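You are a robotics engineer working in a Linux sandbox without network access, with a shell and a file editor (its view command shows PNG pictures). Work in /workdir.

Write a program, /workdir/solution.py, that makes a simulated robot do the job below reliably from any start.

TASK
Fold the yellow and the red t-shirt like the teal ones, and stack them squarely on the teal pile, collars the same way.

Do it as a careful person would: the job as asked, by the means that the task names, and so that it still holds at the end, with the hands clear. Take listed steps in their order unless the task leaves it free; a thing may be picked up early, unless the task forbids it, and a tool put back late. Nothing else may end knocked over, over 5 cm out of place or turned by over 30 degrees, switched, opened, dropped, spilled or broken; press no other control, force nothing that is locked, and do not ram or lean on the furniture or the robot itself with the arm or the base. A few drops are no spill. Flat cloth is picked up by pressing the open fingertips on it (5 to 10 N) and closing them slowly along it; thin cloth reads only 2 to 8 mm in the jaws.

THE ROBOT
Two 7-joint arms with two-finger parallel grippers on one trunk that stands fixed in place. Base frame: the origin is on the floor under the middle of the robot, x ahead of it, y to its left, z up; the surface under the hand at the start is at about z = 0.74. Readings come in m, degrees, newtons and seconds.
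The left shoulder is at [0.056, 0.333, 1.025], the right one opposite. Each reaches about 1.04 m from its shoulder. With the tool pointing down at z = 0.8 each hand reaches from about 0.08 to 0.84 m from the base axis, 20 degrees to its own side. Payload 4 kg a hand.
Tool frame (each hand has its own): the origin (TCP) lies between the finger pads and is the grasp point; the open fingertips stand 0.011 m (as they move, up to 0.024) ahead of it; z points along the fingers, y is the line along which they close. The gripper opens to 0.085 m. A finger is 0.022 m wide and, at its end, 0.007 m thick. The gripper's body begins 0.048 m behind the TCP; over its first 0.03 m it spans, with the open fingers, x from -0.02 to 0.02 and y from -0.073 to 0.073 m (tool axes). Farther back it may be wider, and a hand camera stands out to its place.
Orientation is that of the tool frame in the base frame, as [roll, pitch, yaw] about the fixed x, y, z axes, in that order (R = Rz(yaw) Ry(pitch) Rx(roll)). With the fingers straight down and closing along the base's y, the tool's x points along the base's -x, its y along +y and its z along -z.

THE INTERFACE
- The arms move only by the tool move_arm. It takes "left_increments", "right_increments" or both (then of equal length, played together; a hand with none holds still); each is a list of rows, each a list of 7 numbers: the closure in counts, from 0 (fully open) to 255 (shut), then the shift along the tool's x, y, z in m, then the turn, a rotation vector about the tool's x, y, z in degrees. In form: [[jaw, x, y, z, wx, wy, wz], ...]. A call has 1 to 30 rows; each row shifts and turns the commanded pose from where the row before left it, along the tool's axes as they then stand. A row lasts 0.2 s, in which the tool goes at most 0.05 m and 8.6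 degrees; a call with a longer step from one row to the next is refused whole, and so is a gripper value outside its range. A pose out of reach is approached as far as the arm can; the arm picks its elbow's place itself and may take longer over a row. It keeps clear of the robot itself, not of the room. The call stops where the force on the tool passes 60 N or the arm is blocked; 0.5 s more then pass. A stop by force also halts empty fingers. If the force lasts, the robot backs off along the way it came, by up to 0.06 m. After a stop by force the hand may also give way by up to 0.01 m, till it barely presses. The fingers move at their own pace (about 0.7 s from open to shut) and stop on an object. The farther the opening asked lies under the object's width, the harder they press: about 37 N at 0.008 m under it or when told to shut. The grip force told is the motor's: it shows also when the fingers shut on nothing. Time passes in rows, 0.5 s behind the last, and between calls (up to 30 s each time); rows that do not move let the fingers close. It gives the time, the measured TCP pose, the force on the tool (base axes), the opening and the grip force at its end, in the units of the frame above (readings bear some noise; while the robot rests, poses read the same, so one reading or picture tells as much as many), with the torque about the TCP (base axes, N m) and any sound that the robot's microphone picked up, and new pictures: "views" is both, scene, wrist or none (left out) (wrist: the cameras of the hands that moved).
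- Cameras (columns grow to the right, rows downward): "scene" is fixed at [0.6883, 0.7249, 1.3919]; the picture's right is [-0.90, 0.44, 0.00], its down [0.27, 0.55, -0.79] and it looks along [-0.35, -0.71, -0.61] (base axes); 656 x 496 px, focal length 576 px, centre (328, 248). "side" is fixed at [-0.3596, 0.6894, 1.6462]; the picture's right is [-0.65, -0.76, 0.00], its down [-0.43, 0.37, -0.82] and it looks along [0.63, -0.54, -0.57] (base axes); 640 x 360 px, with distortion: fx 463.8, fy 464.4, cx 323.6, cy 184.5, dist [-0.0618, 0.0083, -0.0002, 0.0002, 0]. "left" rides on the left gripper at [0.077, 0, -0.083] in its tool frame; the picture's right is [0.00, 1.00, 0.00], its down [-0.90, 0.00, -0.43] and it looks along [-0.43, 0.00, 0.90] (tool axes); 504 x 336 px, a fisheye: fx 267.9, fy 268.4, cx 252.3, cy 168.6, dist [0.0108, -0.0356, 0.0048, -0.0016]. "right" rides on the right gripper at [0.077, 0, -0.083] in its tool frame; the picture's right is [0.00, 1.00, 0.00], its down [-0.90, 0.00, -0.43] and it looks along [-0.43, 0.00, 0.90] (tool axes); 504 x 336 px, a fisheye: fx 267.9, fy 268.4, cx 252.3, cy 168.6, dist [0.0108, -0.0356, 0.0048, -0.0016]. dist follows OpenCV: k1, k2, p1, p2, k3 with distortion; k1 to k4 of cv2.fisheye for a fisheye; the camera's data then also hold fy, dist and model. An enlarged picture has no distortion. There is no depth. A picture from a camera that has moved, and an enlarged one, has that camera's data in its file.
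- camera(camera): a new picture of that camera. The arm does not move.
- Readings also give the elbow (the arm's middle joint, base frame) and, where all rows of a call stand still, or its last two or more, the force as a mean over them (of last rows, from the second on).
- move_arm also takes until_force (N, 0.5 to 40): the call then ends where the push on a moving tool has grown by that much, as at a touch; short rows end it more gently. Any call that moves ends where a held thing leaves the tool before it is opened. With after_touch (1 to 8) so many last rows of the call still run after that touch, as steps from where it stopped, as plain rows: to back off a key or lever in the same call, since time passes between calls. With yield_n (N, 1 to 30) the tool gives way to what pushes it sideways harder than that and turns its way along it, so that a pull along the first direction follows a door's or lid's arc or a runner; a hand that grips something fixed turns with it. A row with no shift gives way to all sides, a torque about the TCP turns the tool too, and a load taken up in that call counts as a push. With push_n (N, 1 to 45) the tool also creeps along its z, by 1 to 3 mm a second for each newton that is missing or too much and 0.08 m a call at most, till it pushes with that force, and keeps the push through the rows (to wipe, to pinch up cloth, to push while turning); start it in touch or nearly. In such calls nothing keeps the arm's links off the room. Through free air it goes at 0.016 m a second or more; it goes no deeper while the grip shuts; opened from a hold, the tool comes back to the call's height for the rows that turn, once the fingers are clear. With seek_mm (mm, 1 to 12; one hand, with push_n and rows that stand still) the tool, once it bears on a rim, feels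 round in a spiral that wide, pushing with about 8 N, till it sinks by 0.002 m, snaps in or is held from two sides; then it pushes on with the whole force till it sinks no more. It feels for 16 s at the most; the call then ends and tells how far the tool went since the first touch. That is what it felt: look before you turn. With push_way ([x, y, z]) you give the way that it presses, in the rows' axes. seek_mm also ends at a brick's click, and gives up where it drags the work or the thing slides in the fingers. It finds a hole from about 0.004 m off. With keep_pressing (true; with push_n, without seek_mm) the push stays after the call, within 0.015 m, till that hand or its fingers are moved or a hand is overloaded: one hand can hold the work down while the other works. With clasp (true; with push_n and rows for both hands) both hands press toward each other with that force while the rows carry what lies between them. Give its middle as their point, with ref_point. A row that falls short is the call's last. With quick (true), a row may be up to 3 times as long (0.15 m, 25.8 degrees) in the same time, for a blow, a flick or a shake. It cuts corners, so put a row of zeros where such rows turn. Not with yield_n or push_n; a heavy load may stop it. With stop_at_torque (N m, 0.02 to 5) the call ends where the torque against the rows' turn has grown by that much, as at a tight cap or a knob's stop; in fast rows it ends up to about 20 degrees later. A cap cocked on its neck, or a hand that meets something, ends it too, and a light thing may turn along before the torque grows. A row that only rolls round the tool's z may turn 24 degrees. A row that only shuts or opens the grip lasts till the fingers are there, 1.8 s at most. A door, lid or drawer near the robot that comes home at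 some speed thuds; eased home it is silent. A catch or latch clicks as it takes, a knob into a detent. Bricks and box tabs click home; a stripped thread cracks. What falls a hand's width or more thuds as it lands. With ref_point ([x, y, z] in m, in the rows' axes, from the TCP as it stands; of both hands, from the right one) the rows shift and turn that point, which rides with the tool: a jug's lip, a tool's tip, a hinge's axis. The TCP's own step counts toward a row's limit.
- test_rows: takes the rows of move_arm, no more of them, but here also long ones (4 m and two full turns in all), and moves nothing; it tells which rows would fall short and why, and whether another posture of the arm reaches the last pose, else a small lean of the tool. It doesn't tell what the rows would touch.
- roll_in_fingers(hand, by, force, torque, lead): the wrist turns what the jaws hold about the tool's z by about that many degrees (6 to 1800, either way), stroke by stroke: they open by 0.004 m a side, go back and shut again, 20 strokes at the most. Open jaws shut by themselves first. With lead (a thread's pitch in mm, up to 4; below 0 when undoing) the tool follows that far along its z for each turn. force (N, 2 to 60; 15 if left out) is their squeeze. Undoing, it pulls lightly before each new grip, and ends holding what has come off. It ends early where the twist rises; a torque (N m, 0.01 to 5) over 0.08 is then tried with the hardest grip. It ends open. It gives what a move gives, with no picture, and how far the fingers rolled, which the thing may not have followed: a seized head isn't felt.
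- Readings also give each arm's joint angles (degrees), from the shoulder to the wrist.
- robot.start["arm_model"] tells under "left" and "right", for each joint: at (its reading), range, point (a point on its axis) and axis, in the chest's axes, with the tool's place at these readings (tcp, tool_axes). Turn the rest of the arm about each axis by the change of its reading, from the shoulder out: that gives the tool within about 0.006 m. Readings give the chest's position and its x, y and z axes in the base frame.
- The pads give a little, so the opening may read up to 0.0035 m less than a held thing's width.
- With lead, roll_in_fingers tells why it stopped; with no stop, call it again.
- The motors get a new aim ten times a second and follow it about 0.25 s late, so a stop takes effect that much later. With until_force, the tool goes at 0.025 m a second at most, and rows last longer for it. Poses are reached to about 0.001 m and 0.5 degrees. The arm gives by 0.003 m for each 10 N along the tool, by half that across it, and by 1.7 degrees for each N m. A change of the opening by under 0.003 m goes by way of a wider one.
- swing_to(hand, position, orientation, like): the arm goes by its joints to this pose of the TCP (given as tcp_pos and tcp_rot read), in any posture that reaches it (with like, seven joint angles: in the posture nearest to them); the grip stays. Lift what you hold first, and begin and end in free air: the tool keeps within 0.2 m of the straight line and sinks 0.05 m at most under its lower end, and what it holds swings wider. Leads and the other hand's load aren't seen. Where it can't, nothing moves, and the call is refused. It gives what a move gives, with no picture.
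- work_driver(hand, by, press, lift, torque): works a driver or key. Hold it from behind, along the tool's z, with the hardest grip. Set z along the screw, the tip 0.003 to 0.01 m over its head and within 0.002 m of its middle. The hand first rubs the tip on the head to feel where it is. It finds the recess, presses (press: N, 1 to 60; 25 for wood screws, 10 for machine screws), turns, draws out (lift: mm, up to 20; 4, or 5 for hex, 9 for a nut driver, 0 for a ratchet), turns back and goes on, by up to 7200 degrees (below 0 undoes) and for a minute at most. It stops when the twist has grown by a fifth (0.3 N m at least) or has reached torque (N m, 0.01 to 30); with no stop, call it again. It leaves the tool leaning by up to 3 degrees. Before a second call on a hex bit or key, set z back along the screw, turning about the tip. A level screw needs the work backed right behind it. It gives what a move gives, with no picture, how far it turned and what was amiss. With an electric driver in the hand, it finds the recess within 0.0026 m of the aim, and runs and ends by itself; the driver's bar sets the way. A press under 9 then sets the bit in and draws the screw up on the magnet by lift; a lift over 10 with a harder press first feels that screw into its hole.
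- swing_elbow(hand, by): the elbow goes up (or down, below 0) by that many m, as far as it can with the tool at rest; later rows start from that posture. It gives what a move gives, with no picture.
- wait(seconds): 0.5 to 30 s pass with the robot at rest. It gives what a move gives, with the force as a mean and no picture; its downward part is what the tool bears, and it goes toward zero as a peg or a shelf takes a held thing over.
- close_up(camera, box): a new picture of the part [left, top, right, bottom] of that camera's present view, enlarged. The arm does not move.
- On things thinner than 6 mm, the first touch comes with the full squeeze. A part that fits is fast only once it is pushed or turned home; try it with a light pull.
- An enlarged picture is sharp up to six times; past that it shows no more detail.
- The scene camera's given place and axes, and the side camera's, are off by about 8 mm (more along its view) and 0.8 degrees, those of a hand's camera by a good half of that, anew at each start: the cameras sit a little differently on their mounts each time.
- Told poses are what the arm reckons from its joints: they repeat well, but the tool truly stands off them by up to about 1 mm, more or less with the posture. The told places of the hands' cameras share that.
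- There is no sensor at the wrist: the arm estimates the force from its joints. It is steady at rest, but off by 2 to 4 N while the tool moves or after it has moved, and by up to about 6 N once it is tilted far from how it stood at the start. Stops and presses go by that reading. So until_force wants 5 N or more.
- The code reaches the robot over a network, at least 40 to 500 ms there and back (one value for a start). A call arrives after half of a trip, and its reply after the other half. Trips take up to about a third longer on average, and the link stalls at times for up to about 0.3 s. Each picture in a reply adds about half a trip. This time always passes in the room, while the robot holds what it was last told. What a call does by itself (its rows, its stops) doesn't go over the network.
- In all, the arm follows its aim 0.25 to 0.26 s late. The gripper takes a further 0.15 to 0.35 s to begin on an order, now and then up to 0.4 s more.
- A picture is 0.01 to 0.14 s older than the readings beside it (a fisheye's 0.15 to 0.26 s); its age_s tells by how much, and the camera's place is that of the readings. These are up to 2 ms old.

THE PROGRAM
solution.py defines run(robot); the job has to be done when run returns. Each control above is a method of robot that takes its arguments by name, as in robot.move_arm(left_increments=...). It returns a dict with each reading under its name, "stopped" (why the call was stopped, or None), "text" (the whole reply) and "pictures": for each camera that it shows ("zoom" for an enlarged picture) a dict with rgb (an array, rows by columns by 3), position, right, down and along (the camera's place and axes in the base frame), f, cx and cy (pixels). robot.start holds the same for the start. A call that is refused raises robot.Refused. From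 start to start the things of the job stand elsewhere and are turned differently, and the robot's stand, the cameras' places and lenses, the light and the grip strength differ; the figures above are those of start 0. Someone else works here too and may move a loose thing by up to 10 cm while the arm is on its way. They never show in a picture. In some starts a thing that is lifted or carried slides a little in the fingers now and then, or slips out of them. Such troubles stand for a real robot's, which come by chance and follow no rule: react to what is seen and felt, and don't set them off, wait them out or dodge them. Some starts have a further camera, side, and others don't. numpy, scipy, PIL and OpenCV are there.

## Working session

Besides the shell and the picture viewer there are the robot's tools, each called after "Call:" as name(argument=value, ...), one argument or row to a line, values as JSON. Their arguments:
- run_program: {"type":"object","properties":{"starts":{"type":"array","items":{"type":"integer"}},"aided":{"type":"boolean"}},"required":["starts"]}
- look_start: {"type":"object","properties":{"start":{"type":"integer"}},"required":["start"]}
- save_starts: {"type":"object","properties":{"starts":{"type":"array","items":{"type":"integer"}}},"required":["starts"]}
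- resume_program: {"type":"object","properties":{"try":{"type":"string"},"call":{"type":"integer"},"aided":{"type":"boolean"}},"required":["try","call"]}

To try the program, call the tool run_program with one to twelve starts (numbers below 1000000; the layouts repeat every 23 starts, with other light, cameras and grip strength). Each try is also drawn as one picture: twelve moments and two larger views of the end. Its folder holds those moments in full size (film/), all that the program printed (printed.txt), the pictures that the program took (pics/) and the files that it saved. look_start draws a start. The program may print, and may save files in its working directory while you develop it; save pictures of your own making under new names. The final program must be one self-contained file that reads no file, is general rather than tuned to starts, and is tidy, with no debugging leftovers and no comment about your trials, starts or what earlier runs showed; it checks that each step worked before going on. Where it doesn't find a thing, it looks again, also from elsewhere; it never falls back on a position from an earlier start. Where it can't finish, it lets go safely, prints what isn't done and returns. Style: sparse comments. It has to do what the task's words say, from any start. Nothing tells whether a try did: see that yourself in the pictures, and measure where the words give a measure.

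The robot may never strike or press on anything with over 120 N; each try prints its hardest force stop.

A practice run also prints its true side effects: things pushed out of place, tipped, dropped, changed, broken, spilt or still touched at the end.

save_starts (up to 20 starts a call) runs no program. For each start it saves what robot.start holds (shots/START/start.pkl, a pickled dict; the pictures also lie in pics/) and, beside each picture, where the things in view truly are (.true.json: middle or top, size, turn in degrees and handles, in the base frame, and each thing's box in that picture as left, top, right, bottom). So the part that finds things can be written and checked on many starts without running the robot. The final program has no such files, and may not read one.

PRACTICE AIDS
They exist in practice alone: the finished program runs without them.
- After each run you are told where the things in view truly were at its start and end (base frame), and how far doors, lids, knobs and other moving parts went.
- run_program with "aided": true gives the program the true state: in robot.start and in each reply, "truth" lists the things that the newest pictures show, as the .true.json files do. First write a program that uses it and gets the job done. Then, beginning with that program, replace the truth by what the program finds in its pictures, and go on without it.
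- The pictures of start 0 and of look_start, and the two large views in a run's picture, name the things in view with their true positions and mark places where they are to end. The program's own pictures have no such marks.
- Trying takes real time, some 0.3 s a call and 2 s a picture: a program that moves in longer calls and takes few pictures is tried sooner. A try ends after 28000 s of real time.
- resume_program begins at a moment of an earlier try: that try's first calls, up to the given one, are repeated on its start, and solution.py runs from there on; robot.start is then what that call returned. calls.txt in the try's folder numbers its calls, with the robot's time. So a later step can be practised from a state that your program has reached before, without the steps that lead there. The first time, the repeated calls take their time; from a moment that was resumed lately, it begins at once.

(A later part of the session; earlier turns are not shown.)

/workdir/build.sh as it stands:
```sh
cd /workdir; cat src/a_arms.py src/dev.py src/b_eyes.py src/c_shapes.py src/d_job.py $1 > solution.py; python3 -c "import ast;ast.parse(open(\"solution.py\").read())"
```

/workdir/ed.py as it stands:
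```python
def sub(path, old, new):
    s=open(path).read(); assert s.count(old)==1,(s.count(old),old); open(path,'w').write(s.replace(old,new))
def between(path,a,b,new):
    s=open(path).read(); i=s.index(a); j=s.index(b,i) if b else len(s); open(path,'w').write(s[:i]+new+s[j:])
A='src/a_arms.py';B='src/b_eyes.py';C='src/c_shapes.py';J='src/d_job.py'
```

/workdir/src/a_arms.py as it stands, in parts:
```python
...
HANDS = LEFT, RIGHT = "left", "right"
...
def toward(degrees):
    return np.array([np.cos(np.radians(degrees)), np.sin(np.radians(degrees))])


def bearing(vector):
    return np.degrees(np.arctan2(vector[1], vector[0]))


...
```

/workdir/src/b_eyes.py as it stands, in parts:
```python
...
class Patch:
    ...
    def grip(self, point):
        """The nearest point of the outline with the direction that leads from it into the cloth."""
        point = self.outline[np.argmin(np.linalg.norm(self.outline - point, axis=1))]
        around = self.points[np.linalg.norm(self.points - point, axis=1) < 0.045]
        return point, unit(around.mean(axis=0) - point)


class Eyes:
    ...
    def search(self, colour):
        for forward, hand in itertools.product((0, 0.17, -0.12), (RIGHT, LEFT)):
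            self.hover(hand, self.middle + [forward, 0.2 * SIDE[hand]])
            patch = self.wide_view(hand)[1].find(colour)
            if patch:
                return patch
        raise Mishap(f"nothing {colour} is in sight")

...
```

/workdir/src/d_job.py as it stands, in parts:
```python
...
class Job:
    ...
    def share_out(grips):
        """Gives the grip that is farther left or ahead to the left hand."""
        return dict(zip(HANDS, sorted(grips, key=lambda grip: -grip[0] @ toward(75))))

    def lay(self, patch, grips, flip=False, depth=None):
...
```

View /workdir/tmp/m.png

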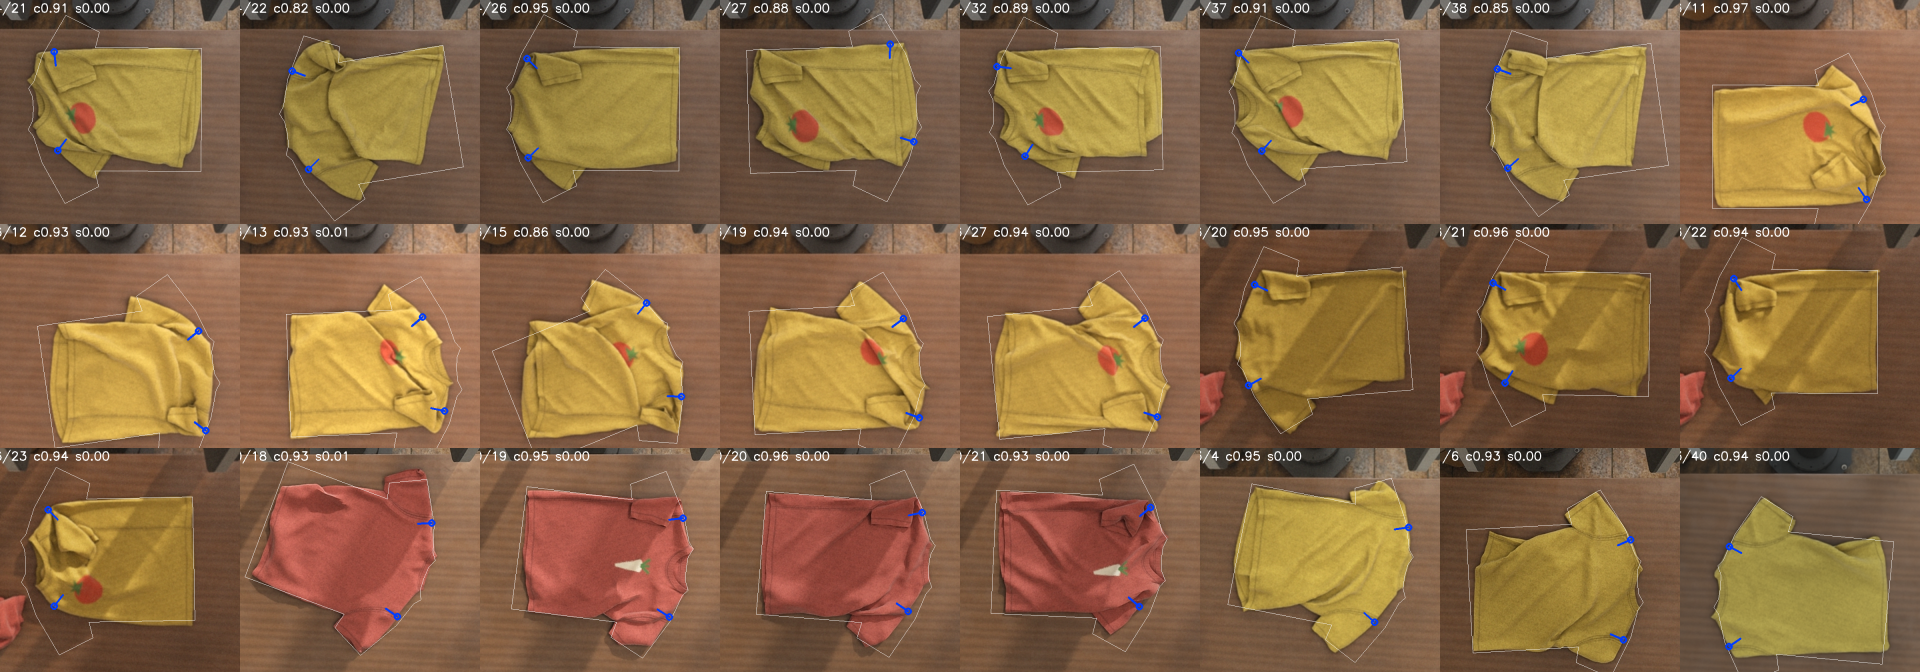

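```bash
cd /workdir && python3 - <<'EOF'
import glob,re,numpy as np
R=[]
for f in sorted(glob.glob('runs/02[2-9]_*/log.txt')+glob.glob('runs/030_*/log.txt')):
    L=open(f).read().split('\n')
    for i,l in enumerate(L):
        if l.startswith('SHOW') and ('_lay' in l or '_side' in l):
            blk=[]
            for x in L[i+1:i+14]:
                blk.append(x)
                if x.startswith(('span','MISHAP')): break
            m=[re.search(r' l \[([^\]]*)\].* r \[([^\]]*)\]',x) for x in blk];m=[x for x in m if x]
            if not m: continue
            a,b=[np.array(g.split(),float)[:2] for g in m[0].groups()]
            mid=(a+b)/2;az=np.degrees(np.arctan2(mid[1],mid[0]-.056));an=np.degrees(np.arctan2(*(a-b)[::-1]))
            bad=any('REFUSED' in x or 'meet' in x for x in blk)
            R.append((round(an-az),round(an),round(az),round(np.linalg.norm(a-b),2),a.round(2),b.round(2),'BAD' if bad else '',f[5:16],l.split()[1]))
R.sort(key=lambda r:r[0]);print(len(R))
for r in R:
    if r[0]<28 or r[0]>115 or r[6]: print(*r)
EOF
```

```text
513
-45 -12 33 0.23 [0.57 0.24] [0.34 0.29]  028_start24 v22_lay
-28 7 35 0.2 [0.6  0.32] [0.4 0.3]  026_start41 v05_lay
-15 -4 11 0.39 [0.81 0.09] [0.41 0.12] BAD 027_start33 v07_side
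-15 -4 11 0.39 [0.81 0.09] [0.42 0.12] BAD 027_start33 v11_side
-15 -4 11 0.4 [0.81 0.09] [0.41 0.12] BAD 027_start33 v15_side
-15 -4 11 0.39 [0.81 0.09] [0.41 0.12] BAD 027_start33 v16_side
-15 -37 -22 0.17 [ 0.53 -0.22] [ 0.39 -0.11] BAD 030_start38 v07_lay
-14 -4 11 0.39 [0.81 0.09] [0.41 0.12] BAD 027_start33 v05_side
-14 -4 11 0.39 [0.81 0.09] [0.41 0.12] BAD 027_start33 v06_side
-14 -4 11 0.39 [0.81 0.09] [0.41 0.12] BAD 027_start33 v08_side
-14 -4 10 0.4 [0.81 0.09] [0.41 0.11] BAD 027_start33 v09_side
-14 -4 10 0.39 [0.81 0.09] [0.41 0.12] BAD 027_start33 v10_side
-14 -4 10 0.39 [0.81 0.09] [0.41 0.12] BAD 027_start33 v12_side
-14 -4 10 0.4 [0.81 0.09] [0.41 0.12] BAD 027_start33 v13_side
-14 -4 11 0.39 [0.81 0.09] [0.41 0.12] BAD 027_start33 v14_side
-14 11 26 0.36 [0.66 0.24] [0.31 0.17]  030_start31 v04_side
-13 9 22 0.36 [0.67 0.21] [0.32 0.15]  024_start31 v17_side
-13 11 24 0.35 [0.6 0.2] [0.25 0.13]  027_start30 v04_side
-13 14 27 0.36 [0.65 0.25] [0.31 0.17]  027_start31 v19_side
-13 4 17 0.36 [0.8  0.19] [0.44 0.16]  028_start33 v08_side
-11 12 23 0.35 [0.65 0.22] [0.31 0.14]  025_start31 v15_side
-11 12 23 0.35 [0.6  0.19] [0.26 0.12]  026_start23 v04_side
-11 15 26 0.35 [0.59 0.22] [0.26 0.14]  026_start30 v04_side
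-11 14 24 0.35 [0.59 0.21] [0.25 0.12]  028_start30 v19_side
-11 16 27 0.36 [0.65 0.27] [0.31 0.17]  028_start31 v16_side
-10 6 16 0.34 [0.7  0.15] [0.36 0.11]  025_start24 v04_side
-10 9 19 0.34 [0.7  0.19] [0.36 0.13]  026_start24 v04_side
-10 15 25 0.32 [0.7  0.27] [0.39 0.18]  026_start41 v10_side
-10 11 21 0.35 [0.69 0.21] [0.35 0.14]  027_start24 v04_side
-9 8 17 0.36 [0.71 0.17] [0.35 0.12]  022_start28 v04_side
-9 12 20 0.36 [0.6  0.17] [0.25 0.1 ]  022_start30 v17_side
-9 13 22 0.36 [0.61 0.19] [0.26 0.11]  027_start23 v17_side
-9 16 25 0.32 [0.57 0.21] [0.26 0.12]  028_start30 v04_side
-9 13 23 0.35 [0.75 0.26] [0.41 0.18]  028_start41 v04_side
-8 10 19 0.36 [0.72 0.2 ] [0.36 0.13]  026_start33 v04_side
-8 12 19 0.35 [0.7 0.2] [0.36 0.13]  028_start24 v36_side
-8 13 21 0.36 [0.7  0.22] [0.35 0.14]  030_start26 v36_side
-8 17 25 0.34 [0.59 0.22] [0.26 0.12]  030_start30 v04_side
-7 12 20 0.36 [0.61 0.18] [0.26 0.1 ]  025_start30 v04_side
-7 13 20 0.37 [0.71 0.21] [0.35 0.13]  027_start26 v04_side
-7 17 24 0.34 [0.74 0.28] [0.41 0.18]  030_start41 v04_side
-6 11 17 0.35 [0.7  0.18] [0.36 0.11]  022_start26 v04_side
-6 10 15 0.36 [0.7  0.16] [0.35 0.1 ]  024_start24 v15_side
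-6 12 18 0.35 [0.75 0.2 ] [0.41 0.13]  024_start41 v14_side
-6 14 20 0.35 [0.6  0.18] [0.26 0.1 ]  025_start30 v15_side
-6 16 22 0.34 [0.74 0.26] [0.41 0.16]  027_start41 v04_side
-5 13 18 0.36 [0.7  0.19] [0.35 0.11]  024_start26 v04_side
-5 11 16 0.35 [0.69 0.16] [0.35 0.1 ]  025_start26 v04_side
-5 14 20 0.34 [0.69 0.21] [0.36 0.13]  027_start24 v19_side
-5 12 18 0.35 [0.7  0.19] [0.36 0.11]  028_start24 v23_side
-4 13 17 0.33 [0.68 0.18] [0.36 0.11]  022_start24 v20_side
-4 16 20 0.34 [0.73 0.23] [0.4  0.14]  025_start41 v04_side
-4 24 28 0.39 [0.75 0.35] [0.4  0.19]  026_start41 v04_lay
-3 12 15 0.35 [0.75 0.18] [0.4 0.1]  030_start25 v16_side
-3 16 18 0.34 [0.69 0.2 ] [0.36 0.11]  030_start26 v10_side
-2 14 16 0.36 [0.7  0.18] [0.35 0.09]  022_start26 v17_side
-2 15 17 0.35 [0.69 0.19] [0.35 0.1 ]  025_start33 v04_side
-2 15 17 0.36 [0.7 0.2] [0.36 0.1 ]  028_start26 v17_side
-1 11 12 0.36 [0.75 0.15] [0.4  0.08]  022_start25 v04_side
-1 18 20 0.36 [0.75 0.24] [0.41 0.13]  028_start41 v21_side
1 16 15 0.35 [0.69 0.18] [0.35 0.08]  025_start24 v15_side
1 14 13 0.36 [0.75 0.17] [0.4  0.08]  025_start25 v04_side
1 12 10 0.33 [0.63 0.11] [0.3  0.04]  028_start43 v20_side
1 -13 -14 0.3 [ 0.69 -0.16] [ 0.4  -0.09] BAD 030_start33 v37_side
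1 15 15 0.34 [0.67 0.16] [0.34 0.07]  030_start38 v11_side
1 10 9 0.35 [0.65 0.1 ] [0.3  0.04]  030_start43 v05_side
4 14 10 0.35 [0.64 0.11] [0.3  0.03]  028_start43 v05_side
6 -4 -10 0.33 [ 0.7 -0.1] [ 0.37 -0.08]  028_start24 v08_side
6 32 26 0.33 [0.65 0.31] [0.37 0.13]  030_start31 v19_side
7 28 20 0.33 [0.62 0.23] [0.32 0.08]  030_start36 v03_side
8 27 19 0.33 [0.71 0.24] [0.41 0.1 ]  027_start26 v18_side
8 29 21 0.33 [0.77 0.29] [0.48 0.13]  027_start41 v19_side
9 32 23 0.33 [0.65 0.27] [0.36 0.1 ]  022_start31 v16_side
9 -2 -10 0.35 [ 0.71 -0.09] [ 0.36 -0.08]  030_start36 v37_side
11 30 19 0.32 [0.68 0.24] [0.41 0.08]  028_start26 v03_side
12 17 5 0.35 [0.63 0.09] [ 0.3  -0.01]  025_start43 v04_side
12 30 18 0.32 [0.69 0.24] [0.41 0.08]  026_start26 v03_side
12 33 21 0.34 [0.62 0.26] [0.33 0.07]  027_start30 v18_side
13 32 19 0.3 [0.64 0.24] [0.38 0.08]  025_start31 v03_side
13 33 20 0.33 [0.6  0.24] [0.33 0.06]  027_start23 v03_side
13 3 -10 0.32 [ 0.78 -0.1 ] [ 0.46 -0.11]  030_start24 v31_side
14 28 14 0.31 [0.69 0.2 ] [0.42 0.05]  024_start33 v03_side
14 27 13 0.34 [0.77 0.21] [0.46 0.05]  027_start25 v16_side
14 31 16 0.33 [0.7  0.23] [0.42 0.06]  030_start24 v03_side
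14 32 18 0.34 [0.7  0.25] [0.42 0.07]  030_start26 v03_side
15 36 21 0.33 [0.74 0.31] [0.47 0.12]  030_start41 v19_side
16 34 18 0.32 [0.65 0.24] [0.38 0.06]  022_start31 v03_side
16 7 -10 0.34 [ 0.8  -0.08] [ 0.46 -0.12]  028_start24 v56_side
16 39 23 0.33 [0.63 0.3 ] [0.38 0.09]  028_start31 v03_side
16 33 17 0.33 [0.7  0.24] [0.43 0.06]  030_start33 v18_side
17 29 12 0.34 [0.76 0.2 ] [0.46 0.03]  027_start25 v03_side
17 26 9 0.35 [0.68 0.15] [ 0.37 -0.  ]  028_start38 v34_side
18 32 14 0.34 [0.7  0.22] [0.42 0.04]  022_start24 v03_side
18 30 12 0.33 [0.76 0.2 ] [0.48 0.03]  024_start25 v03_side
18 30 12 0.34 [0.75 0.21] [0.46 0.04]  026_start25 v03_side
19 31 12 0.29 [0.67 0.18] [0.42 0.03]  024_start24 v03_side
19 11 -8 0.35 [ 0.7  -0.03] [ 0.36 -0.1 ]  027_start31 v04_side
19 37 18 0.33 [0.69 0.26] [0.42 0.06]  028_start33 v20_side
20 37 16 0.33 [0.74 0.26] [0.48 0.06]  024_start41 v03_side
20 13 -7 0.35 [ 0.7  -0.02] [ 0.36 -0.1 ]  026_start31 v04_side
21 33 12 0.32 [0.74 0.21] [0.47 0.03]  025_start25 v14_side
22 36 13 0.33 [0.69 0.21] [0.42 0.02]  025_start33 v14_side
24 9 -15 0.33 [ 0.74 -0.11] [ 0.42 -0.16]  022_start24 v17_side
24 44 20 0.31 [0.79 0.34] [0.57 0.13]  030_start24 v39_lay
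26 13 -14 0.34 [ 0.74 -0.09] [ 0.42 -0.16]  028_start33 v04_side
26 38 12 0.34 [0.74 0.22] [0.47 0.01]  030_start25 v03_side
27 8 -20 0.34 [ 0.65 -0.13] [ 0.31 -0.18]  022_start30 v04_side
95 97 1 0.29 [0.43 0.15] [ 0.46 -0.13] BAD 030_start26 v21_side
107 107 0 0.25 [0.39 0.12] [ 0.46 -0.12] BAD 030_start26 v15_side
115 117 2 0.23 [0.38 0.12] [ 0.48 -0.09] BAD 026_start31 v03_lay
115 116 1 0.26 [0.37 0.12] [ 0.48 -0.11] BAD 028_start31 v15_lay
116 115 -2 0.24 [0.48 0.1 ] [ 0.59 -0.12]  025_start41 v03_lay
116 119 3 0.23 [0.38 0.12] [ 0.49 -0.08] BAD 027_start31 v03_lay
116 127 11 0.27 [0.62 0.23] [0.78 0.02]  028_start24 v51_lay
116 118 2 0.24 [0.47 0.12] [ 0.59 -0.09] BAD 028_start41 v03_lay
116 104 -12 0.3 [0.35 0.08] [ 0.42 -0.21]  028_start43 v24_side
116 115 -2 0.43 [0.44 0.18] [ 0.62 -0.21]  030_start38 v08_lay
117 119 2 0.23 [0.47 0.12] [ 0.58 -0.08] BAD 028_start41 v20_lay
117 105 -12 0.31 [0.33 0.08] [ 0.41 -0.22]  028_start43 v07_side
117 148 31 0.26 [0.34 0.31] [0.56 0.17]  030_start26 v34_lay
118 118 0 0.26 [0.48 0.12] [ 0.6  -0.11] BAD 026_start41 v03_lay
118 121 3 0.26 [0.36 0.13] [ 0.49 -0.09] BAD 027_start31 v18_lay
118 125 7 0.25 [0.57 0.18] [ 0.72 -0.03]  028_start43 v38_lay
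118 148 29 0.25 [0.35 0.29] [0.56 0.15]  030_start24 v30_lay
118 105 -13 0.32 [0.52 0.03] [ 0.61 -0.28]  030_start38 v23_lay
120 118 -2 0.24 [0.47 0.09] [ 0.59 -0.12] BAD 024_start41 v13_lay
120 120 0 0.23 [0.48 0.1 ] [ 0.6 -0.1] BAD 027_start41 v03_lay
120 136 15 0.23 [0.6  0.25] [0.76 0.09]  030_start33 v33_lay
120 121 1 0.22 [0.48 0.1 ] [ 0.59 -0.08] BAD 030_start41 v03_lay
120 118 -3 0.28 [0.46 0.1 ] [ 0.59 -0.15] BAD 030_start41 v28_lay
121 119 -2 0.25 [0.36 0.1 ] [ 0.49 -0.12]  024_start31 v16_lay
121 115 -7 0.28 [0.42 0.08] [ 0.53 -0.18]  025_start24 v14_lay
121 118 -4 0.23 [0.41 0.08] [ 0.52 -0.13] BAD 027_start26 v03_lay
121 130 9 0.25 [0.55 0.19] [ 0.72 -0.  ]  030_start43 v19_lay
122 117 -5 0.23 [0.43 0.06] [ 0.53 -0.14]  026_start24 v03_lay
122 115 -7 0.25 [0.34 0.07] [ 0.45 -0.15] BAD 026_start30 v03_lay
122 117 -5 0.26 [0.42 0.08] [ 0.54 -0.15]  027_start24 v18_lay
122 116 -6 0.26 [0.42 0.07] [ 0.53 -0.16]  028_start24 v35_lay
122 120 -2 0.22 [0.42 0.08] [ 0.53 -0.11] BAD 028_start26 v16_lay
122 114 -8 0.27 [0.47 0.06] [ 0.58 -0.19]  030_start25 v15_lay
122 124 3 0.22 [0.37 0.11] [ 0.5  -0.07] BAD 030_start31 v03_lay
122 122 -1 0.25 [0.46 0.1 ] [ 0.59 -0.11]  030_start33 v31_lay
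122 107 -15 0.34 [0.29 0.09] [ 0.39 -0.24]  030_start38 v24_side
123 117 -6 0.24 [0.42 0.06] [ 0.54 -0.15] BAD 027_start24 v03_lay
123 134 11 0.25 [0.61 0.21] [0.78 0.03]  028_start24 v06_lay
123 119 -4 0.24 [0.42 0.08] [ 0.53 -0.13]  028_start33 v03_lay
123 135 11 0.44 [0.35 0.24] [ 0.66 -0.07]  030_start24 v38_lay
124 116 -8 0.27 [0.4  0.06] [ 0.52 -0.17]  022_start26 v16_lay
124 116 -8 0.27 [0.42 0.06] [ 0.54 -0.18] BAD 025_start33 v03_lay
124 159 34 0.26 [0.34 0.32] [0.58 0.23]  027_start33 v04_lay
124 118 -6 0.25 [0.33 0.08] [ 0.45 -0.15] BAD 028_start30 v18_lay
124 127 3 0.24 [0.55 0.13] [ 0.7  -0.07]  030_start43 v35_lay
125 119 -5 0.22 [0.42 0.06] [ 0.53 -0.14] BAD 026_start33 v03_lay
125 117 -8 0.26 [0.34 0.06] [ 0.46 -0.17] BAD 028_start30 v03_lay
125 108 -17 0.36 [0.34 0.07] [ 0.45 -0.28]  028_start43 v22_side
126 133 7 0.3 [0.54 0.18] [ 0.74 -0.04]  028_start38 v20_lay
126 111 -15 0.27 [0.38 0.02] [ 0.47 -0.23]  028_start43 v19_lay
126 119 -7 0.23 [0.34 0.06] [ 0.45 -0.14] BAD 030_start30 v03_lay
126 128 2 0.29 [0.35 0.13] [ 0.53 -0.1 ]  030_start36 v16_lay
127 120 -8 0.24 [0.46 0.04] [ 0.58 -0.16]  022_start25 v03_lay
127 123 -4 0.29 [0.53 0.08] [ 0.68 -0.16]  028_start24 v50_lay
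127 138 11 0.41 [0.3  0.22] [ 0.61 -0.06]  028_start24 v54_lay
127 159 32 0.24 [0.34 0.29] [0.56 0.2 ]  028_start24 v55_lay
127 132 6 0.3 [0.53 0.17] [ 0.73 -0.06]  028_start38 v18_lay
127 115 -11 0.27 [0.5  0.02] [ 0.61 -0.22]  030_start43 v34_lay
128 120 -8 0.23 [0.42 0.04] [ 0.54 -0.16]  024_start26 v03_lay
128 120 -8 0.22 [0.33 0.05] [ 0.44 -0.14] BAD 027_start23 v16_lay
129 121 -7 0.21 [0.42 0.04] [ 0.53 -0.15]  022_start28 v03_lay
129 116 -13 0.25 [0.32 0.04] [ 0.43 -0.19]  022_start30 v16_lay
129 122 -7 0.23 [0.41 0.04] [ 0.54 -0.15]  025_start26 v03_lay
129 118 -11 0.25 [0.31 0.05] [ 0.43 -0.17] BAD 025_start30 v14_lay
129 161 32 0.27 [0.34 0.3 ] [0.59 0.21]  030_start33 v36_lay
129 136 7 0.26 [0.55 0.16] [ 0.73 -0.01]  030_start36 v36_lay
130 122 -8 0.24 [0.41 0.04] [ 0.54 -0.16] BAD 024_start24 v14_lay
130 162 33 0.3 [0.34 0.32] [0.62 0.22]  028_start24 v53_lay
130 121 -9 0.27 [0.44 0.04] [ 0.58 -0.19]  030_start38 v35_lay
131 122 -9 0.19 [0.42 0.02] [ 0.52 -0.15]  022_start24 v16_lay
131 122 -9 0.2 [0.43 0.02] [ 0.54 -0.15] BAD 025_start24 v03_lay
131 137 6 0.41 [0.34 0.19] [ 0.64 -0.09]  030_start24 v29_lay
131 137 6 0.26 [0.54 0.15] [ 0.72 -0.03]  030_start43 v21_lay
132 125 -7 0.24 [0.41 0.05] [ 0.55 -0.15]  022_start26 v03_lay
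132 119 -13 0.22 [0.33 0.02] [ 0.44 -0.17]  022_start30 v03_lay
132 119 -12 0.23 [0.33 0.03] [ 0.45 -0.17] BAD 025_start30 v03_lay
132 123 -9 0.27 [0.32 0.06] [ 0.46 -0.16] BAD 026_start23 v03_lay
133 122 -10 0.25 [0.45 0.02] [ 0.58 -0.19] BAD 025_start25 v03_lay
134 121 -13 0.27 [0.42 0.02] [ 0.55 -0.22] BAD 028_start43 v36_lay
134 115 -20 0.24 [ 0.38 -0.02] [ 0.48 -0.24]  030_start43 v04_lay
135 127 -8 0.23 [0.33 0.04] [ 0.47 -0.14] BAD 027_start30 v03_lay
136 134 -3 0.27 [0.46 0.08] [ 0.64 -0.12] BAD 030_start41 v30_lay
137 116 -21 0.26 [ 0.38 -0.03] [ 0.49 -0.27]  028_start43 v04_lay
137 117 -20 0.23 [ 0.36 -0.03] [ 0.46 -0.23]  030_start38 v04_lay
141 116 -26 0.26 [ 0.38 -0.07] [ 0.5 -0.3]  025_start43 v03_lay
142 131 -11 0.24 [0.42 0.01] [ 0.57 -0.18]  028_start38 v16_lay
144 137 -6 0.28 [0.58 0.03] [ 0.79 -0.16]  028_start24 v19_lay
145 132 -13 0.31 [0.37 0.02] [ 0.58 -0.21]  030_start43 v17_lay
147 136 -10 0.27 [0.39 0.02] [ 0.59 -0.17]  030_start38 v22_lay
147 133 -14 0.27 [ 0.38 -0.  ] [ 0.56 -0.2 ]  030_start43 v33_lay
150 146 -4 0.25 [0.63 0.03] [ 0.84 -0.12] BAD 028_start41 v25_lay
153 148 -5 0.31 [0.57 0.03] [ 0.83 -0.14] BAD 030_start41 v26_lay
155 143 -12 0.28 [ 0.57 -0.05] [ 0.8  -0.22]  022_start24 v19_lay
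157 159 1 0.26 [0.51 0.06] [ 0.75 -0.03]  030_start38 v10_lay
158 150 -8 0.22 [ 0.61 -0.03] [ 0.8  -0.14]  030_start26 v09_lay
171 152 -19 0.27 [ 0.53 -0.14] [ 0.76 -0.26]  030_start38 v09_lay
185 161 -25 0.33 [ 0.36 -0.16] [ 0.67 -0.27] BAD 030_start38 v38_side
```

```bash
cd /workdir && python3 - <<'EOF'
from ed import *
sub(J,'''        return dict(zip(HANDS, sorted(grips, key=lambda grip: -grip[0] @ toward(75))))
''','''        first, second = grips
        leftward = toward(76 + 0.65 * bearing(first[0] + second[0]))
        return dict(zip(HANDS, sorted((first, second), key=lambda grip: -grip[0] @ leftward)))
''')
EOF
sh build.sh; timeout 100 python3 dev/mock.py 2>&1 | grep -v JOINT | cut -c1-300 | head
```

```text
pile lay lay side fold fold strip turned pile carry 
calls 128
```

Call:
run_program(
  starts=[46,48,50,52,55,57,58,61,62,65,66,84],
  aided=true,
)

```text
start 46: the program ran to its end; ended at 1288 s after 425 calls; force stops 0; side effects: none; picture: runs/031_start46/film.png
truly, at the start (base frame, m): yellow t-shirt middle [0.498, 0.366, 0.766], its own corners (two of the hem, then the upper outer ends) [[0.517, 0.364, 0.741], [0.468, 0.41, 0.741], [0.437, 0.438, 0.745], [0.582, 0.314, 0.741]], the middle of its top edge [0.465, 0.476, 0.741], 24% lying open; red t-shirt middle [0.628, -0.416, 0.766], its own corners (two of the hem, then the upper outer ends) [[0.647, -0.416, 0.741], [0.597, -0.373, 0.741], [0.564, -0.345, 0.745], [0.714, -0.465, 0.741]], the middle of its top edge [0.591, -0.307, 0.741], 24% lying open; folded teal t-shirt middle [0.335, -0.385, 0.771], turned -89.0 degrees; folded teal t-shirt middle [0.345, -0.381, 0.75], turned -91.0 degrees
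truly, at the end (base frame, m): yellow t-shirt middle [0.318, -0.379, 0.793], its own corners (two of the hem, then the upper outer ends) [[0.405, -0.375, 0.785], [0.405, -0.433, 0.786], [0.343, -0.346, 0.799], [0.356, -0.318, 0.795]], the middle of its top edge [0.433, -0.382, 0.783], 27% lying open; red t-shirt middle [0.337, -0.388, 0.813], its own corners (two of the hem, then the upper outer ends) [[0.447, -0.357, 0.789], [0.441, -0.418, 0.794], [0.377, -0.34, 0.818], [0.358, -0.354, 0.818]], the middle of its top edge [0.448, -0.395, 0.794], 26% lying open

start 48: the program ran to its end; ended at 868 s after 299 calls; force stops 0; side effects: none; picture: runs/031_start48/film.png
truly, at the start (base frame, m): yellow t-shirt middle [0.634, 0.244, 0.766], its own corners (two of the hem, then the upper outer ends) [[0.653, 0.242, 0.741], [0.605, 0.288, 0.741], [0.574, 0.317, 0.745], [0.717, 0.19, 0.741]], the middle of its top edge [0.603, 0.354, 0.741], 24% lying open; red t-shirt middle [0.797, -0.461, 0.766], its own corners (two of the hem, then the upper outer ends) [[0.816, -0.467, 0.741], [0.778, -0.412, 0.741], [0.754, -0.377, 0.745], [0.868, -0.53, 0.741]], the middle of its top edge [0.79, -0.347, 0.741], 24% lying open; folded teal t-shirt middle [0.485, -0.484, 0.771], turned -89.0 degrees; folded teal t-shirt middle [0.495, -0.48, 0.75], turned -91.0 degrees
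truly, at the end (base frame, m): yellow t-shirt middle [0.487, -0.478, 0.792], its own corners (two of the hem, then the upper outer ends) [[0.588, -0.424, 0.786], [0.578, -0.518, 0.791], [0.531, -0.433, 0.8], [0.539, -0.425, 0.794]], the middle of its top edge [0.601, -0.492, 0.78], 28% lying open; red t-shirt middle [0.46, -0.481, 0.813], its own corners (two of the hem, then the upper outer ends) [[0.532, -0.478, 0.816], [0.561, -0.504, 0.805], [0.481, -0.564, 0.808], [0.503, -0.529, 0.812]], the middle of its top edge [0.586, -0.489, 0.796], 25% lying open

start 50: the program ran to its end; ended at 1422 s after 486 calls; force stops 0; side effects: none; picture: runs/031_start50/film.png
truly, at the start (base frame, m): yellow t-shirt middle [0.491, 0.296, 0.766], its own corners (two of the hem, then the upper outer ends) [[0.507, 0.288, 0.741], [0.48, 0.349, 0.741], [0.462, 0.387, 0.745], [0.549, 0.216, 0.741]], the middle of its top edge [0.502, 0.411, 0.741], 24% lying open; red t-shirt middle [0.731, -0.364, 0.766], its own corners (two of the hem, then the upper outer ends) [[0.749, -0.369, 0.741], [0.712, -0.314, 0.741], [0.687, -0.279, 0.745], [0.802, -0.432, 0.741]], the middle of its top edge [0.723, -0.249, 0.741], 24% lying open; folded teal t-shirt middle [0.435, -0.385, 0.771], turned -89.0 degrees; folded teal t-shirt middle [0.445, -0.381, 0.75], turned -91.0 degrees
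truly, at the end (base frame, m): yellow t-shirt middle [0.423, -0.38, 0.792], its own corners (two of the hem, then the upper outer ends) [[0.524, -0.354, 0.786], [0.536, -0.415, 0.785], [0.455, -0.335, 0.797], [0.435, -0.292, 0.789]], the middle of its top edge [0.54, -0.374, 0.783], 26% lying open; red t-shirt middle [0.421, -0.382, 0.813], its own corners (two of the hem, then the upper outer ends) [[0.534, -0.337, 0.799], [0.498, -0.438, 0.803], [0.45, -0.425, 0.809], [0.486, -0.43, 0.811]], the middle of its top edge [0.533, -0.371, 0.802], 26% lying open

start 52: the program ran to its end; ended at 949 s after 313 calls; force stops 0; side effects: none; picture: runs/031_start52/film.png
truly, at the start (base frame, m): yellow t-shirt middle [0.47, 0.289, 0.766], its own corners (two of the hem, then the upper outer ends) [[0.489, 0.289, 0.741], [0.438, 0.332, 0.741], [0.406, 0.359, 0.745], [0.556, 0.241, 0.741]], the middle of its top edge [0.432, 0.398, 0.741], 24% lying open; red t-shirt middle [0.678, -0.431, 0.766], its own corners (two of the hem, then the upper outer ends) [[0.697, -0.426, 0.741], [0.636, -0.399, 0.741], [0.597, -0.382, 0.745], [0.775, -0.452, 0.741]], the middle of its top edge [0.611, -0.337, 0.741], 24% lying open; folded teal t-shirt middle [0.385, -0.435, 0.771], turned -89.0 degrees; folded teal t-shirt middle [0.395, -0.43, 0.75], turned -91.0 degrees
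truly, at the end (base frame, m): yellow t-shirt middle [0.366, -0.43, 0.791], its own corners (two of the hem, then the upper outer ends) [[0.468, -0.421, 0.785], [0.467, -0.462, 0.786], [0.401, -0.384, 0.799], [0.409, -0.394, 0.793]], the middle of its top edge [0.483, -0.423, 0.783], 27% lying open; red t-shirt middle [0.379, -0.434, 0.812], its own corners (two of the hem, then the upper outer ends) [[0.477, -0.406, 0.79], [0.46, -0.471, 0.805], [0.432, -0.392, 0.817], [0.416, -0.426, 0.809]], the middle of its top edge [0.494, -0.435, 0.787], 26% lying open

start 55: the program ran to its end; ended at 887 s after 314 calls; force stops 0; side effects: none; picture: runs/031_start55/film.png
truly, at the start (base frame, m): yellow t-shirt middle [0.602, 0.275, 0.766], its own corners (two of the hem, then the upper outer ends) [[0.62, 0.268, 0.741], [0.586, 0.326, 0.741], [0.565, 0.362, 0.745], [0.667, 0.201, 0.741]], the middle of its top edge [0.603, 0.39, 0.741], 24% lying open; red t-shirt middle [0.727, -0.317, 0.766], its own corners (two of the hem, then the upper outer ends) [[0.746, -0.317, 0.741], [0.695, -0.274, 0.741], [0.662, -0.247, 0.745], [0.814, -0.364, 0.741]], the middle of its top edge [0.689, -0.208, 0.741], 24% lying open; folded teal t-shirt middle [0.435, -0.385, 0.771], turned -89.0 degrees; folded teal t-shirt middle [0.445, -0.38, 0.75], turned -91.0 degrees
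truly, at the end (base frame, m): yellow t-shirt middle [0.434, -0.385, 0.792], its own corners (two of the hem, then the upper outer ends) [[0.551, -0.37, 0.783], [0.537, -0.42, 0.785], [0.464, -0.345, 0.793], [0.469, -0.374, 0.795]], the middle of its top edge [0.544, -0.379, 0.788], 25% lying open; red t-shirt middle [0.431, -0.384, 0.814], its own corners (two of the hem, then the upper outer ends) [[0.538, -0.36, 0.802], [0.533, -0.432, 0.805], [0.468, -0.338, 0.82], [0.48, -0.334, 0.808]], the middle of its top edge [0.539, -0.376, 0.805], 26% lying open

start 57: the program ran to its end; ended at 842 s after 317 calls; force stops 0; side effects: none; picture: runs/031_start57/film.png
truly, at the start (base frame, m): yellow t-shirt middle [0.526, 0.329, 0.766], its own corners (two of the hem, then the upper outer ends) [[0.542, 0.319, 0.741], [0.522, 0.382, 0.741], [0.508, 0.422, 0.745], [0.575, 0.243, 0.741]], the middle of its top edge [0.551, 0.441, 0.741], 24% lying open; red t-shirt middle [0.681, -0.35, 0.766], its own corners (two of the hem, then the upper outer ends) [[0.699, -0.353, 0.741], [0.654, -0.304, 0.741], [0.625, -0.273, 0.745], [0.761, -0.408, 0.741]], the middle of its top edge [0.656, -0.238, 0.741], 24% lying open; folded teal t-shirt middle [0.385, -0.335, 0.771], turned -89.0 degrees; folded teal t-shirt middle [0.395, -0.33, 0.75], turned -91.0 degrees
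truly, at the end (base frame, m): yellow t-shirt middle [0.368, -0.337, 0.792], its own corners (two of the hem, then the upper outer ends) [[0.475, -0.291, 0.787], [0.467, -0.347, 0.794], [0.4, -0.39, 0.79], [0.391, -0.379, 0.8]], the middle of its top edge [0.484, -0.329, 0.79], 26% lying open; red t-shirt middle [0.371, -0.335, 0.814], its own corners (two of the hem, then the upper outer ends) [[0.478, -0.307, 0.797], [0.475, -0.375, 0.798], [0.421, -0.382, 0.818], [0.39, -0.379, 0.827]], the middle of its top edge [0.483, -0.321, 0.795], 27% lying open

start 58: the program ran to its end; ended at 816 s after 302 calls; force stops 0; side effects: none; picture: runs/031_start58/film.png
truly, at the start (base frame, m): yellow t-shirt middle [0.472, 0.291, 0.766], its own corners (two of the hem, then the upper outer ends) [[0.491, 0.29, 0.741], [0.442, 0.335, 0.741], [0.411, 0.363, 0.745], [0.557, 0.24, 0.741]], the middle of its top edge [0.439, 0.401, 0.741], 24% lying open; red t-shirt middle [0.675, -0.364, 0.766], its own corners (two of the hem, then the upper outer ends) [[0.693, -0.36, 0.741], [0.633, -0.331, 0.741], [0.595, -0.313, 0.745], [0.771, -0.389, 0.741]], the middle of its top edge [0.611, -0.269, 0.741], 24% lying open; folded teal t-shirt middle [0.385, -0.435, 0.771], turned -89.0 degrees; folded teal t-shirt middle [0.395, -0.43, 0.75], turned -91.0 degrees
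truly, at the end (base frame, m): yellow t-shirt middle [0.373, -0.43, 0.792], its own corners (two of the hem, then the upper outer ends) [[0.457, -0.393, 0.785], [0.464, -0.473, 0.783], [0.419, -0.378, 0.799], [0.416, -0.364, 0.792]], the middle of its top edge [0.497, -0.431, 0.783], 27% lying open; red t-shirt middle [0.362, -0.442, 0.812], its own corners (two of the hem, then the upper outer ends) [[0.478, -0.397, 0.797], [0.462, -0.438, 0.802], [0.397, -0.512, 0.809], [0.395, -0.5, 0.817]], the middle of its top edge [0.469, -0.454, 0.805], 25% lying open

start 61: the program ran to its end; ended at 999 s after 344 calls; force stops 0; side effects: none; picture: runs/031_start61/film.png
truly, at the start (base frame, m): yellow t-shirt middle [0.492, -0.038, 0.766], its own corners (two of the hem, then the upper outer ends) [[0.509, -0.047, 0.741], [0.485, 0.015, 0.741], [0.469, 0.054, 0.745], [0.545, -0.121, 0.741]], the middle of its top edge [0.511, 0.076, 0.741], 24% lying open; red t-shirt middle [0.71, -0.702, 0.766], its own corners (two of the hem, then the upper outer ends) [[0.727, -0.694, 0.741], [0.662, -0.68, 0.741], [0.62, -0.671, 0.745], [0.809, -0.703, 0.741]], the middle of its top edge [0.625, -0.625, 0.741], 24% lying open; folded teal t-shirt middle [0.385, -0.735, 0.771], turned -89.0 degrees; folded teal t-shirt middle [0.395, -0.73, 0.75], turned -91.0 degrees
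truly, at the end (base frame, m): yellow t-shirt middle [0.375, -0.735, 0.792], its own corners (two of the hem, then the upper outer ends) [[0.469, -0.691, 0.785], [0.46, -0.764, 0.784], [0.416, -0.68, 0.803], [0.413, -0.666, 0.795]], the middle of its top edge [0.499, -0.723, 0.783], 27% lying open; red t-shirt middle [0.375, -0.736, 0.815], its own corners (two of the hem, then the upper outer ends) [[0.477, -0.684, 0.796], [0.477, -0.781, 0.809], [0.406, -0.685, 0.825], [0.403, -0.678, 0.819]], the middle of its top edge [0.48, -0.727, 0.793], 26% lying open

start 62: the program ran to its end; ended at 1017 s after 353 calls; force stops 0; side effects: none; picture: runs/031_start62/film.png
truly, at the start (base frame, m): yellow t-shirt middle [0.506, 0.323, 0.766], its own corners (two of the hem, then the upper outer ends) [[0.525, 0.32, 0.741], [0.48, 0.369, 0.741], [0.451, 0.4, 0.745], [0.586, 0.265, 0.741]], the middle of its top edge [0.482, 0.435, 0.741], 24% lying open; red t-shirt middle [0.696, -0.452, 0.766], its own corners (two of the hem, then the upper outer ends) [[0.715, -0.452, 0.741], [0.662, -0.411, 0.741], [0.628, -0.385, 0.745], [0.784, -0.497, 0.741]], the middle of its top edge [0.653, -0.345, 0.741], 24% lying open; folded teal t-shirt middle [0.385, -0.435, 0.771], turned -89.0 degrees; folded teal t-shirt middle [0.395, -0.431, 0.75], turned -91.0 degrees
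truly, at the end (base frame, m): yellow t-shirt middle [0.383, -0.438, 0.792], its own corners (two of the hem, then the upper outer ends) [[0.487, -0.39, 0.788], [0.459, -0.473, 0.787], [0.413, -0.51, 0.787], [0.435, -0.483, 0.799]], the middle of its top edge [0.495, -0.429, 0.783], 28% lying open; red t-shirt middle [0.378, -0.442, 0.814], its own corners (two of the hem, then the upper outer ends) [[0.482, -0.401, 0.804], [0.476, -0.488, 0.803], [0.421, -0.512, 0.819], [0.427, -0.489, 0.826]], the middle of its top edge [0.482, -0.453, 0.795], 27% lying open

start 65: the program ran to its end; ended at 952 s after 339 calls; force stops 0; side effects: none; picture: runs/031_start65/film.png
truly, at the start (base frame, m): yellow t-shirt middle [0.625, 0.384, 0.766], its own corners (two of the hem, then the upper outer ends) [[0.641, 0.373, 0.741], [0.622, 0.437, 0.741], [0.609, 0.477, 0.745], [0.672, 0.297, 0.741]], the middle of its top edge [0.652, 0.496, 0.741], 24% lying open; red t-shirt middle [0.815, -0.297, 0.766], its own corners (two of the hem, then the upper outer ends) [[0.832, -0.289, 0.741], [0.767, -0.273, 0.741], [0.726, -0.264, 0.745], [0.913, -0.3, 0.741]], the middle of its top edge [0.731, -0.217, 0.741], 24% lying open; folded teal t-shirt middle [0.485, -0.335, 0.771], turned -89.0 degrees; folded teal t-shirt middle [0.495, -0.331, 0.75], turned -91.0 degrees
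truly, at the end (base frame, m): yellow t-shirt middle [0.474, -0.334, 0.793], its own corners (two of the hem, then the upper outer ends) [[0.579, -0.286, 0.787], [0.57, -0.368, 0.788], [0.518, -0.359, 0.796], [0.527, -0.383, 0.802]], the middle of its top edge [0.59, -0.333, 0.783], 25% lying open; red t-shirt middle [0.478, -0.333, 0.814], its own corners (two of the hem, then the upper outer ends) [[0.581, -0.298, 0.794], [0.579, -0.375, 0.801], [0.512, -0.291, 0.812], [0.51, -0.334, 0.813]], the middle of its top edge [0.583, -0.329, 0.792], 27% lying open

start 66: the program ran to its end; ended at 1123 s after 373 calls; force stops 0; side effects: none; picture: runs/031_start66/film.png
truly, at the start (base frame, m): yellow t-shirt middle [0.564, 0.045, 0.766], its own corners (two of the hem, then the upper outer ends) [[0.579, 0.033, 0.741], [0.562, 0.098, 0.741], [0.551, 0.139, 0.745], [0.607, -0.044, 0.741]], the middle of its top edge [0.595, 0.155, 0.741], 24% lying open; red t-shirt middle [0.675, -0.637, 0.766], its own corners (two of the hem, then the upper outer ends) [[0.693, -0.633, 0.741], [0.634, -0.602, 0.741], [0.597, -0.583, 0.745], [0.77, -0.664, 0.741]], the middle of its top edge [0.614, -0.539, 0.741], 24% lying open; folded teal t-shirt middle [0.385, -0.635, 0.771], turned -89.0 degrees; folded teal t-shirt middle [0.395, -0.63, 0.75], turned -91.0 degrees
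truly, at the end (base frame, m): yellow t-shirt middle [0.367, -0.643, 0.793], its own corners (two of the hem, then the upper outer ends) [[0.465, -0.592, 0.783], [0.443, -0.668, 0.783], [0.398, -0.685, 0.791], [0.432, -0.686, 0.799]], the middle of its top edge [0.483, -0.629, 0.783], 26% lying open; red t-shirt middle [0.363, -0.642, 0.815], its own corners (two of the hem, then the upper outer ends) [[0.46, -0.577, 0.798], [0.47, -0.65, 0.79], [0.42, -0.692, 0.815], [0.384, -0.678, 0.827]], the middle of its top edge [0.468, -0.64, 0.799], 26% lying open; folded teal t-shirt middle [0.38, -0.623, 0.771], turned -88.0 degrees; folded teal t-shirt middle [0.391, -0.619, 0.75], turned -89.0 degrees
The job is not finished: stopped in row 4 (right hand): the held thing left the tool; the commanded pose is now the measured one.

start 84: the program ran to its end; ended at 960 s after 333 calls; force stops 0; side effects: none; picture: runs/031_start84/film.png
truly, at the start (base frame, m): yellow t-shirt middle [0.492, -0.038, 0.766], its own corners (two of the hem, then the upper outer ends) [[0.509, -0.048, 0.741], [0.485, 0.015, 0.741], [0.469, 0.054, 0.745], [0.545, -0.121, 0.741]], the middle of its top edge [0.511, 0.075, 0.741], 24% lying open; red t-shirt middle [0.71, -0.703, 0.766], its own corners (two of the hem, then the upper outer ends) [[0.727, -0.694, 0.741], [0.661, -0.68, 0.741], [0.62, -0.672, 0.745], [0.809, -0.704, 0.741]], the middle of its top edge [0.625, -0.625, 0.741], 24% lying open; folded teal t-shirt middle [0.385, -0.735, 0.771], turned -89.0 degrees; folded teal t-shirt middle [0.395, -0.731, 0.75], turned -91.0 degrees
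truly, at the end (base frame, m): yellow t-shirt middle [0.375, -0.747, 0.792], its own corners (two of the hem, then the upper outer ends) [[0.474, -0.731, 0.786], [0.472, -0.777, 0.787], [0.425, -0.701, 0.797], [0.419, -0.706, 0.79]], the middle of its top edge [0.491, -0.756, 0.783], 26% lying open; red t-shirt middle [0.373, -0.752, 0.814], its own corners (two of the hem, then the upper outer ends) [[0.472, -0.743, 0.798], [0.463, -0.797, 0.806], [0.415, -0.75, 0.814], [0.435, -0.799, 0.823]], the middle of its top edge [0.479, -0.757, 0.796], 26% lying open
```

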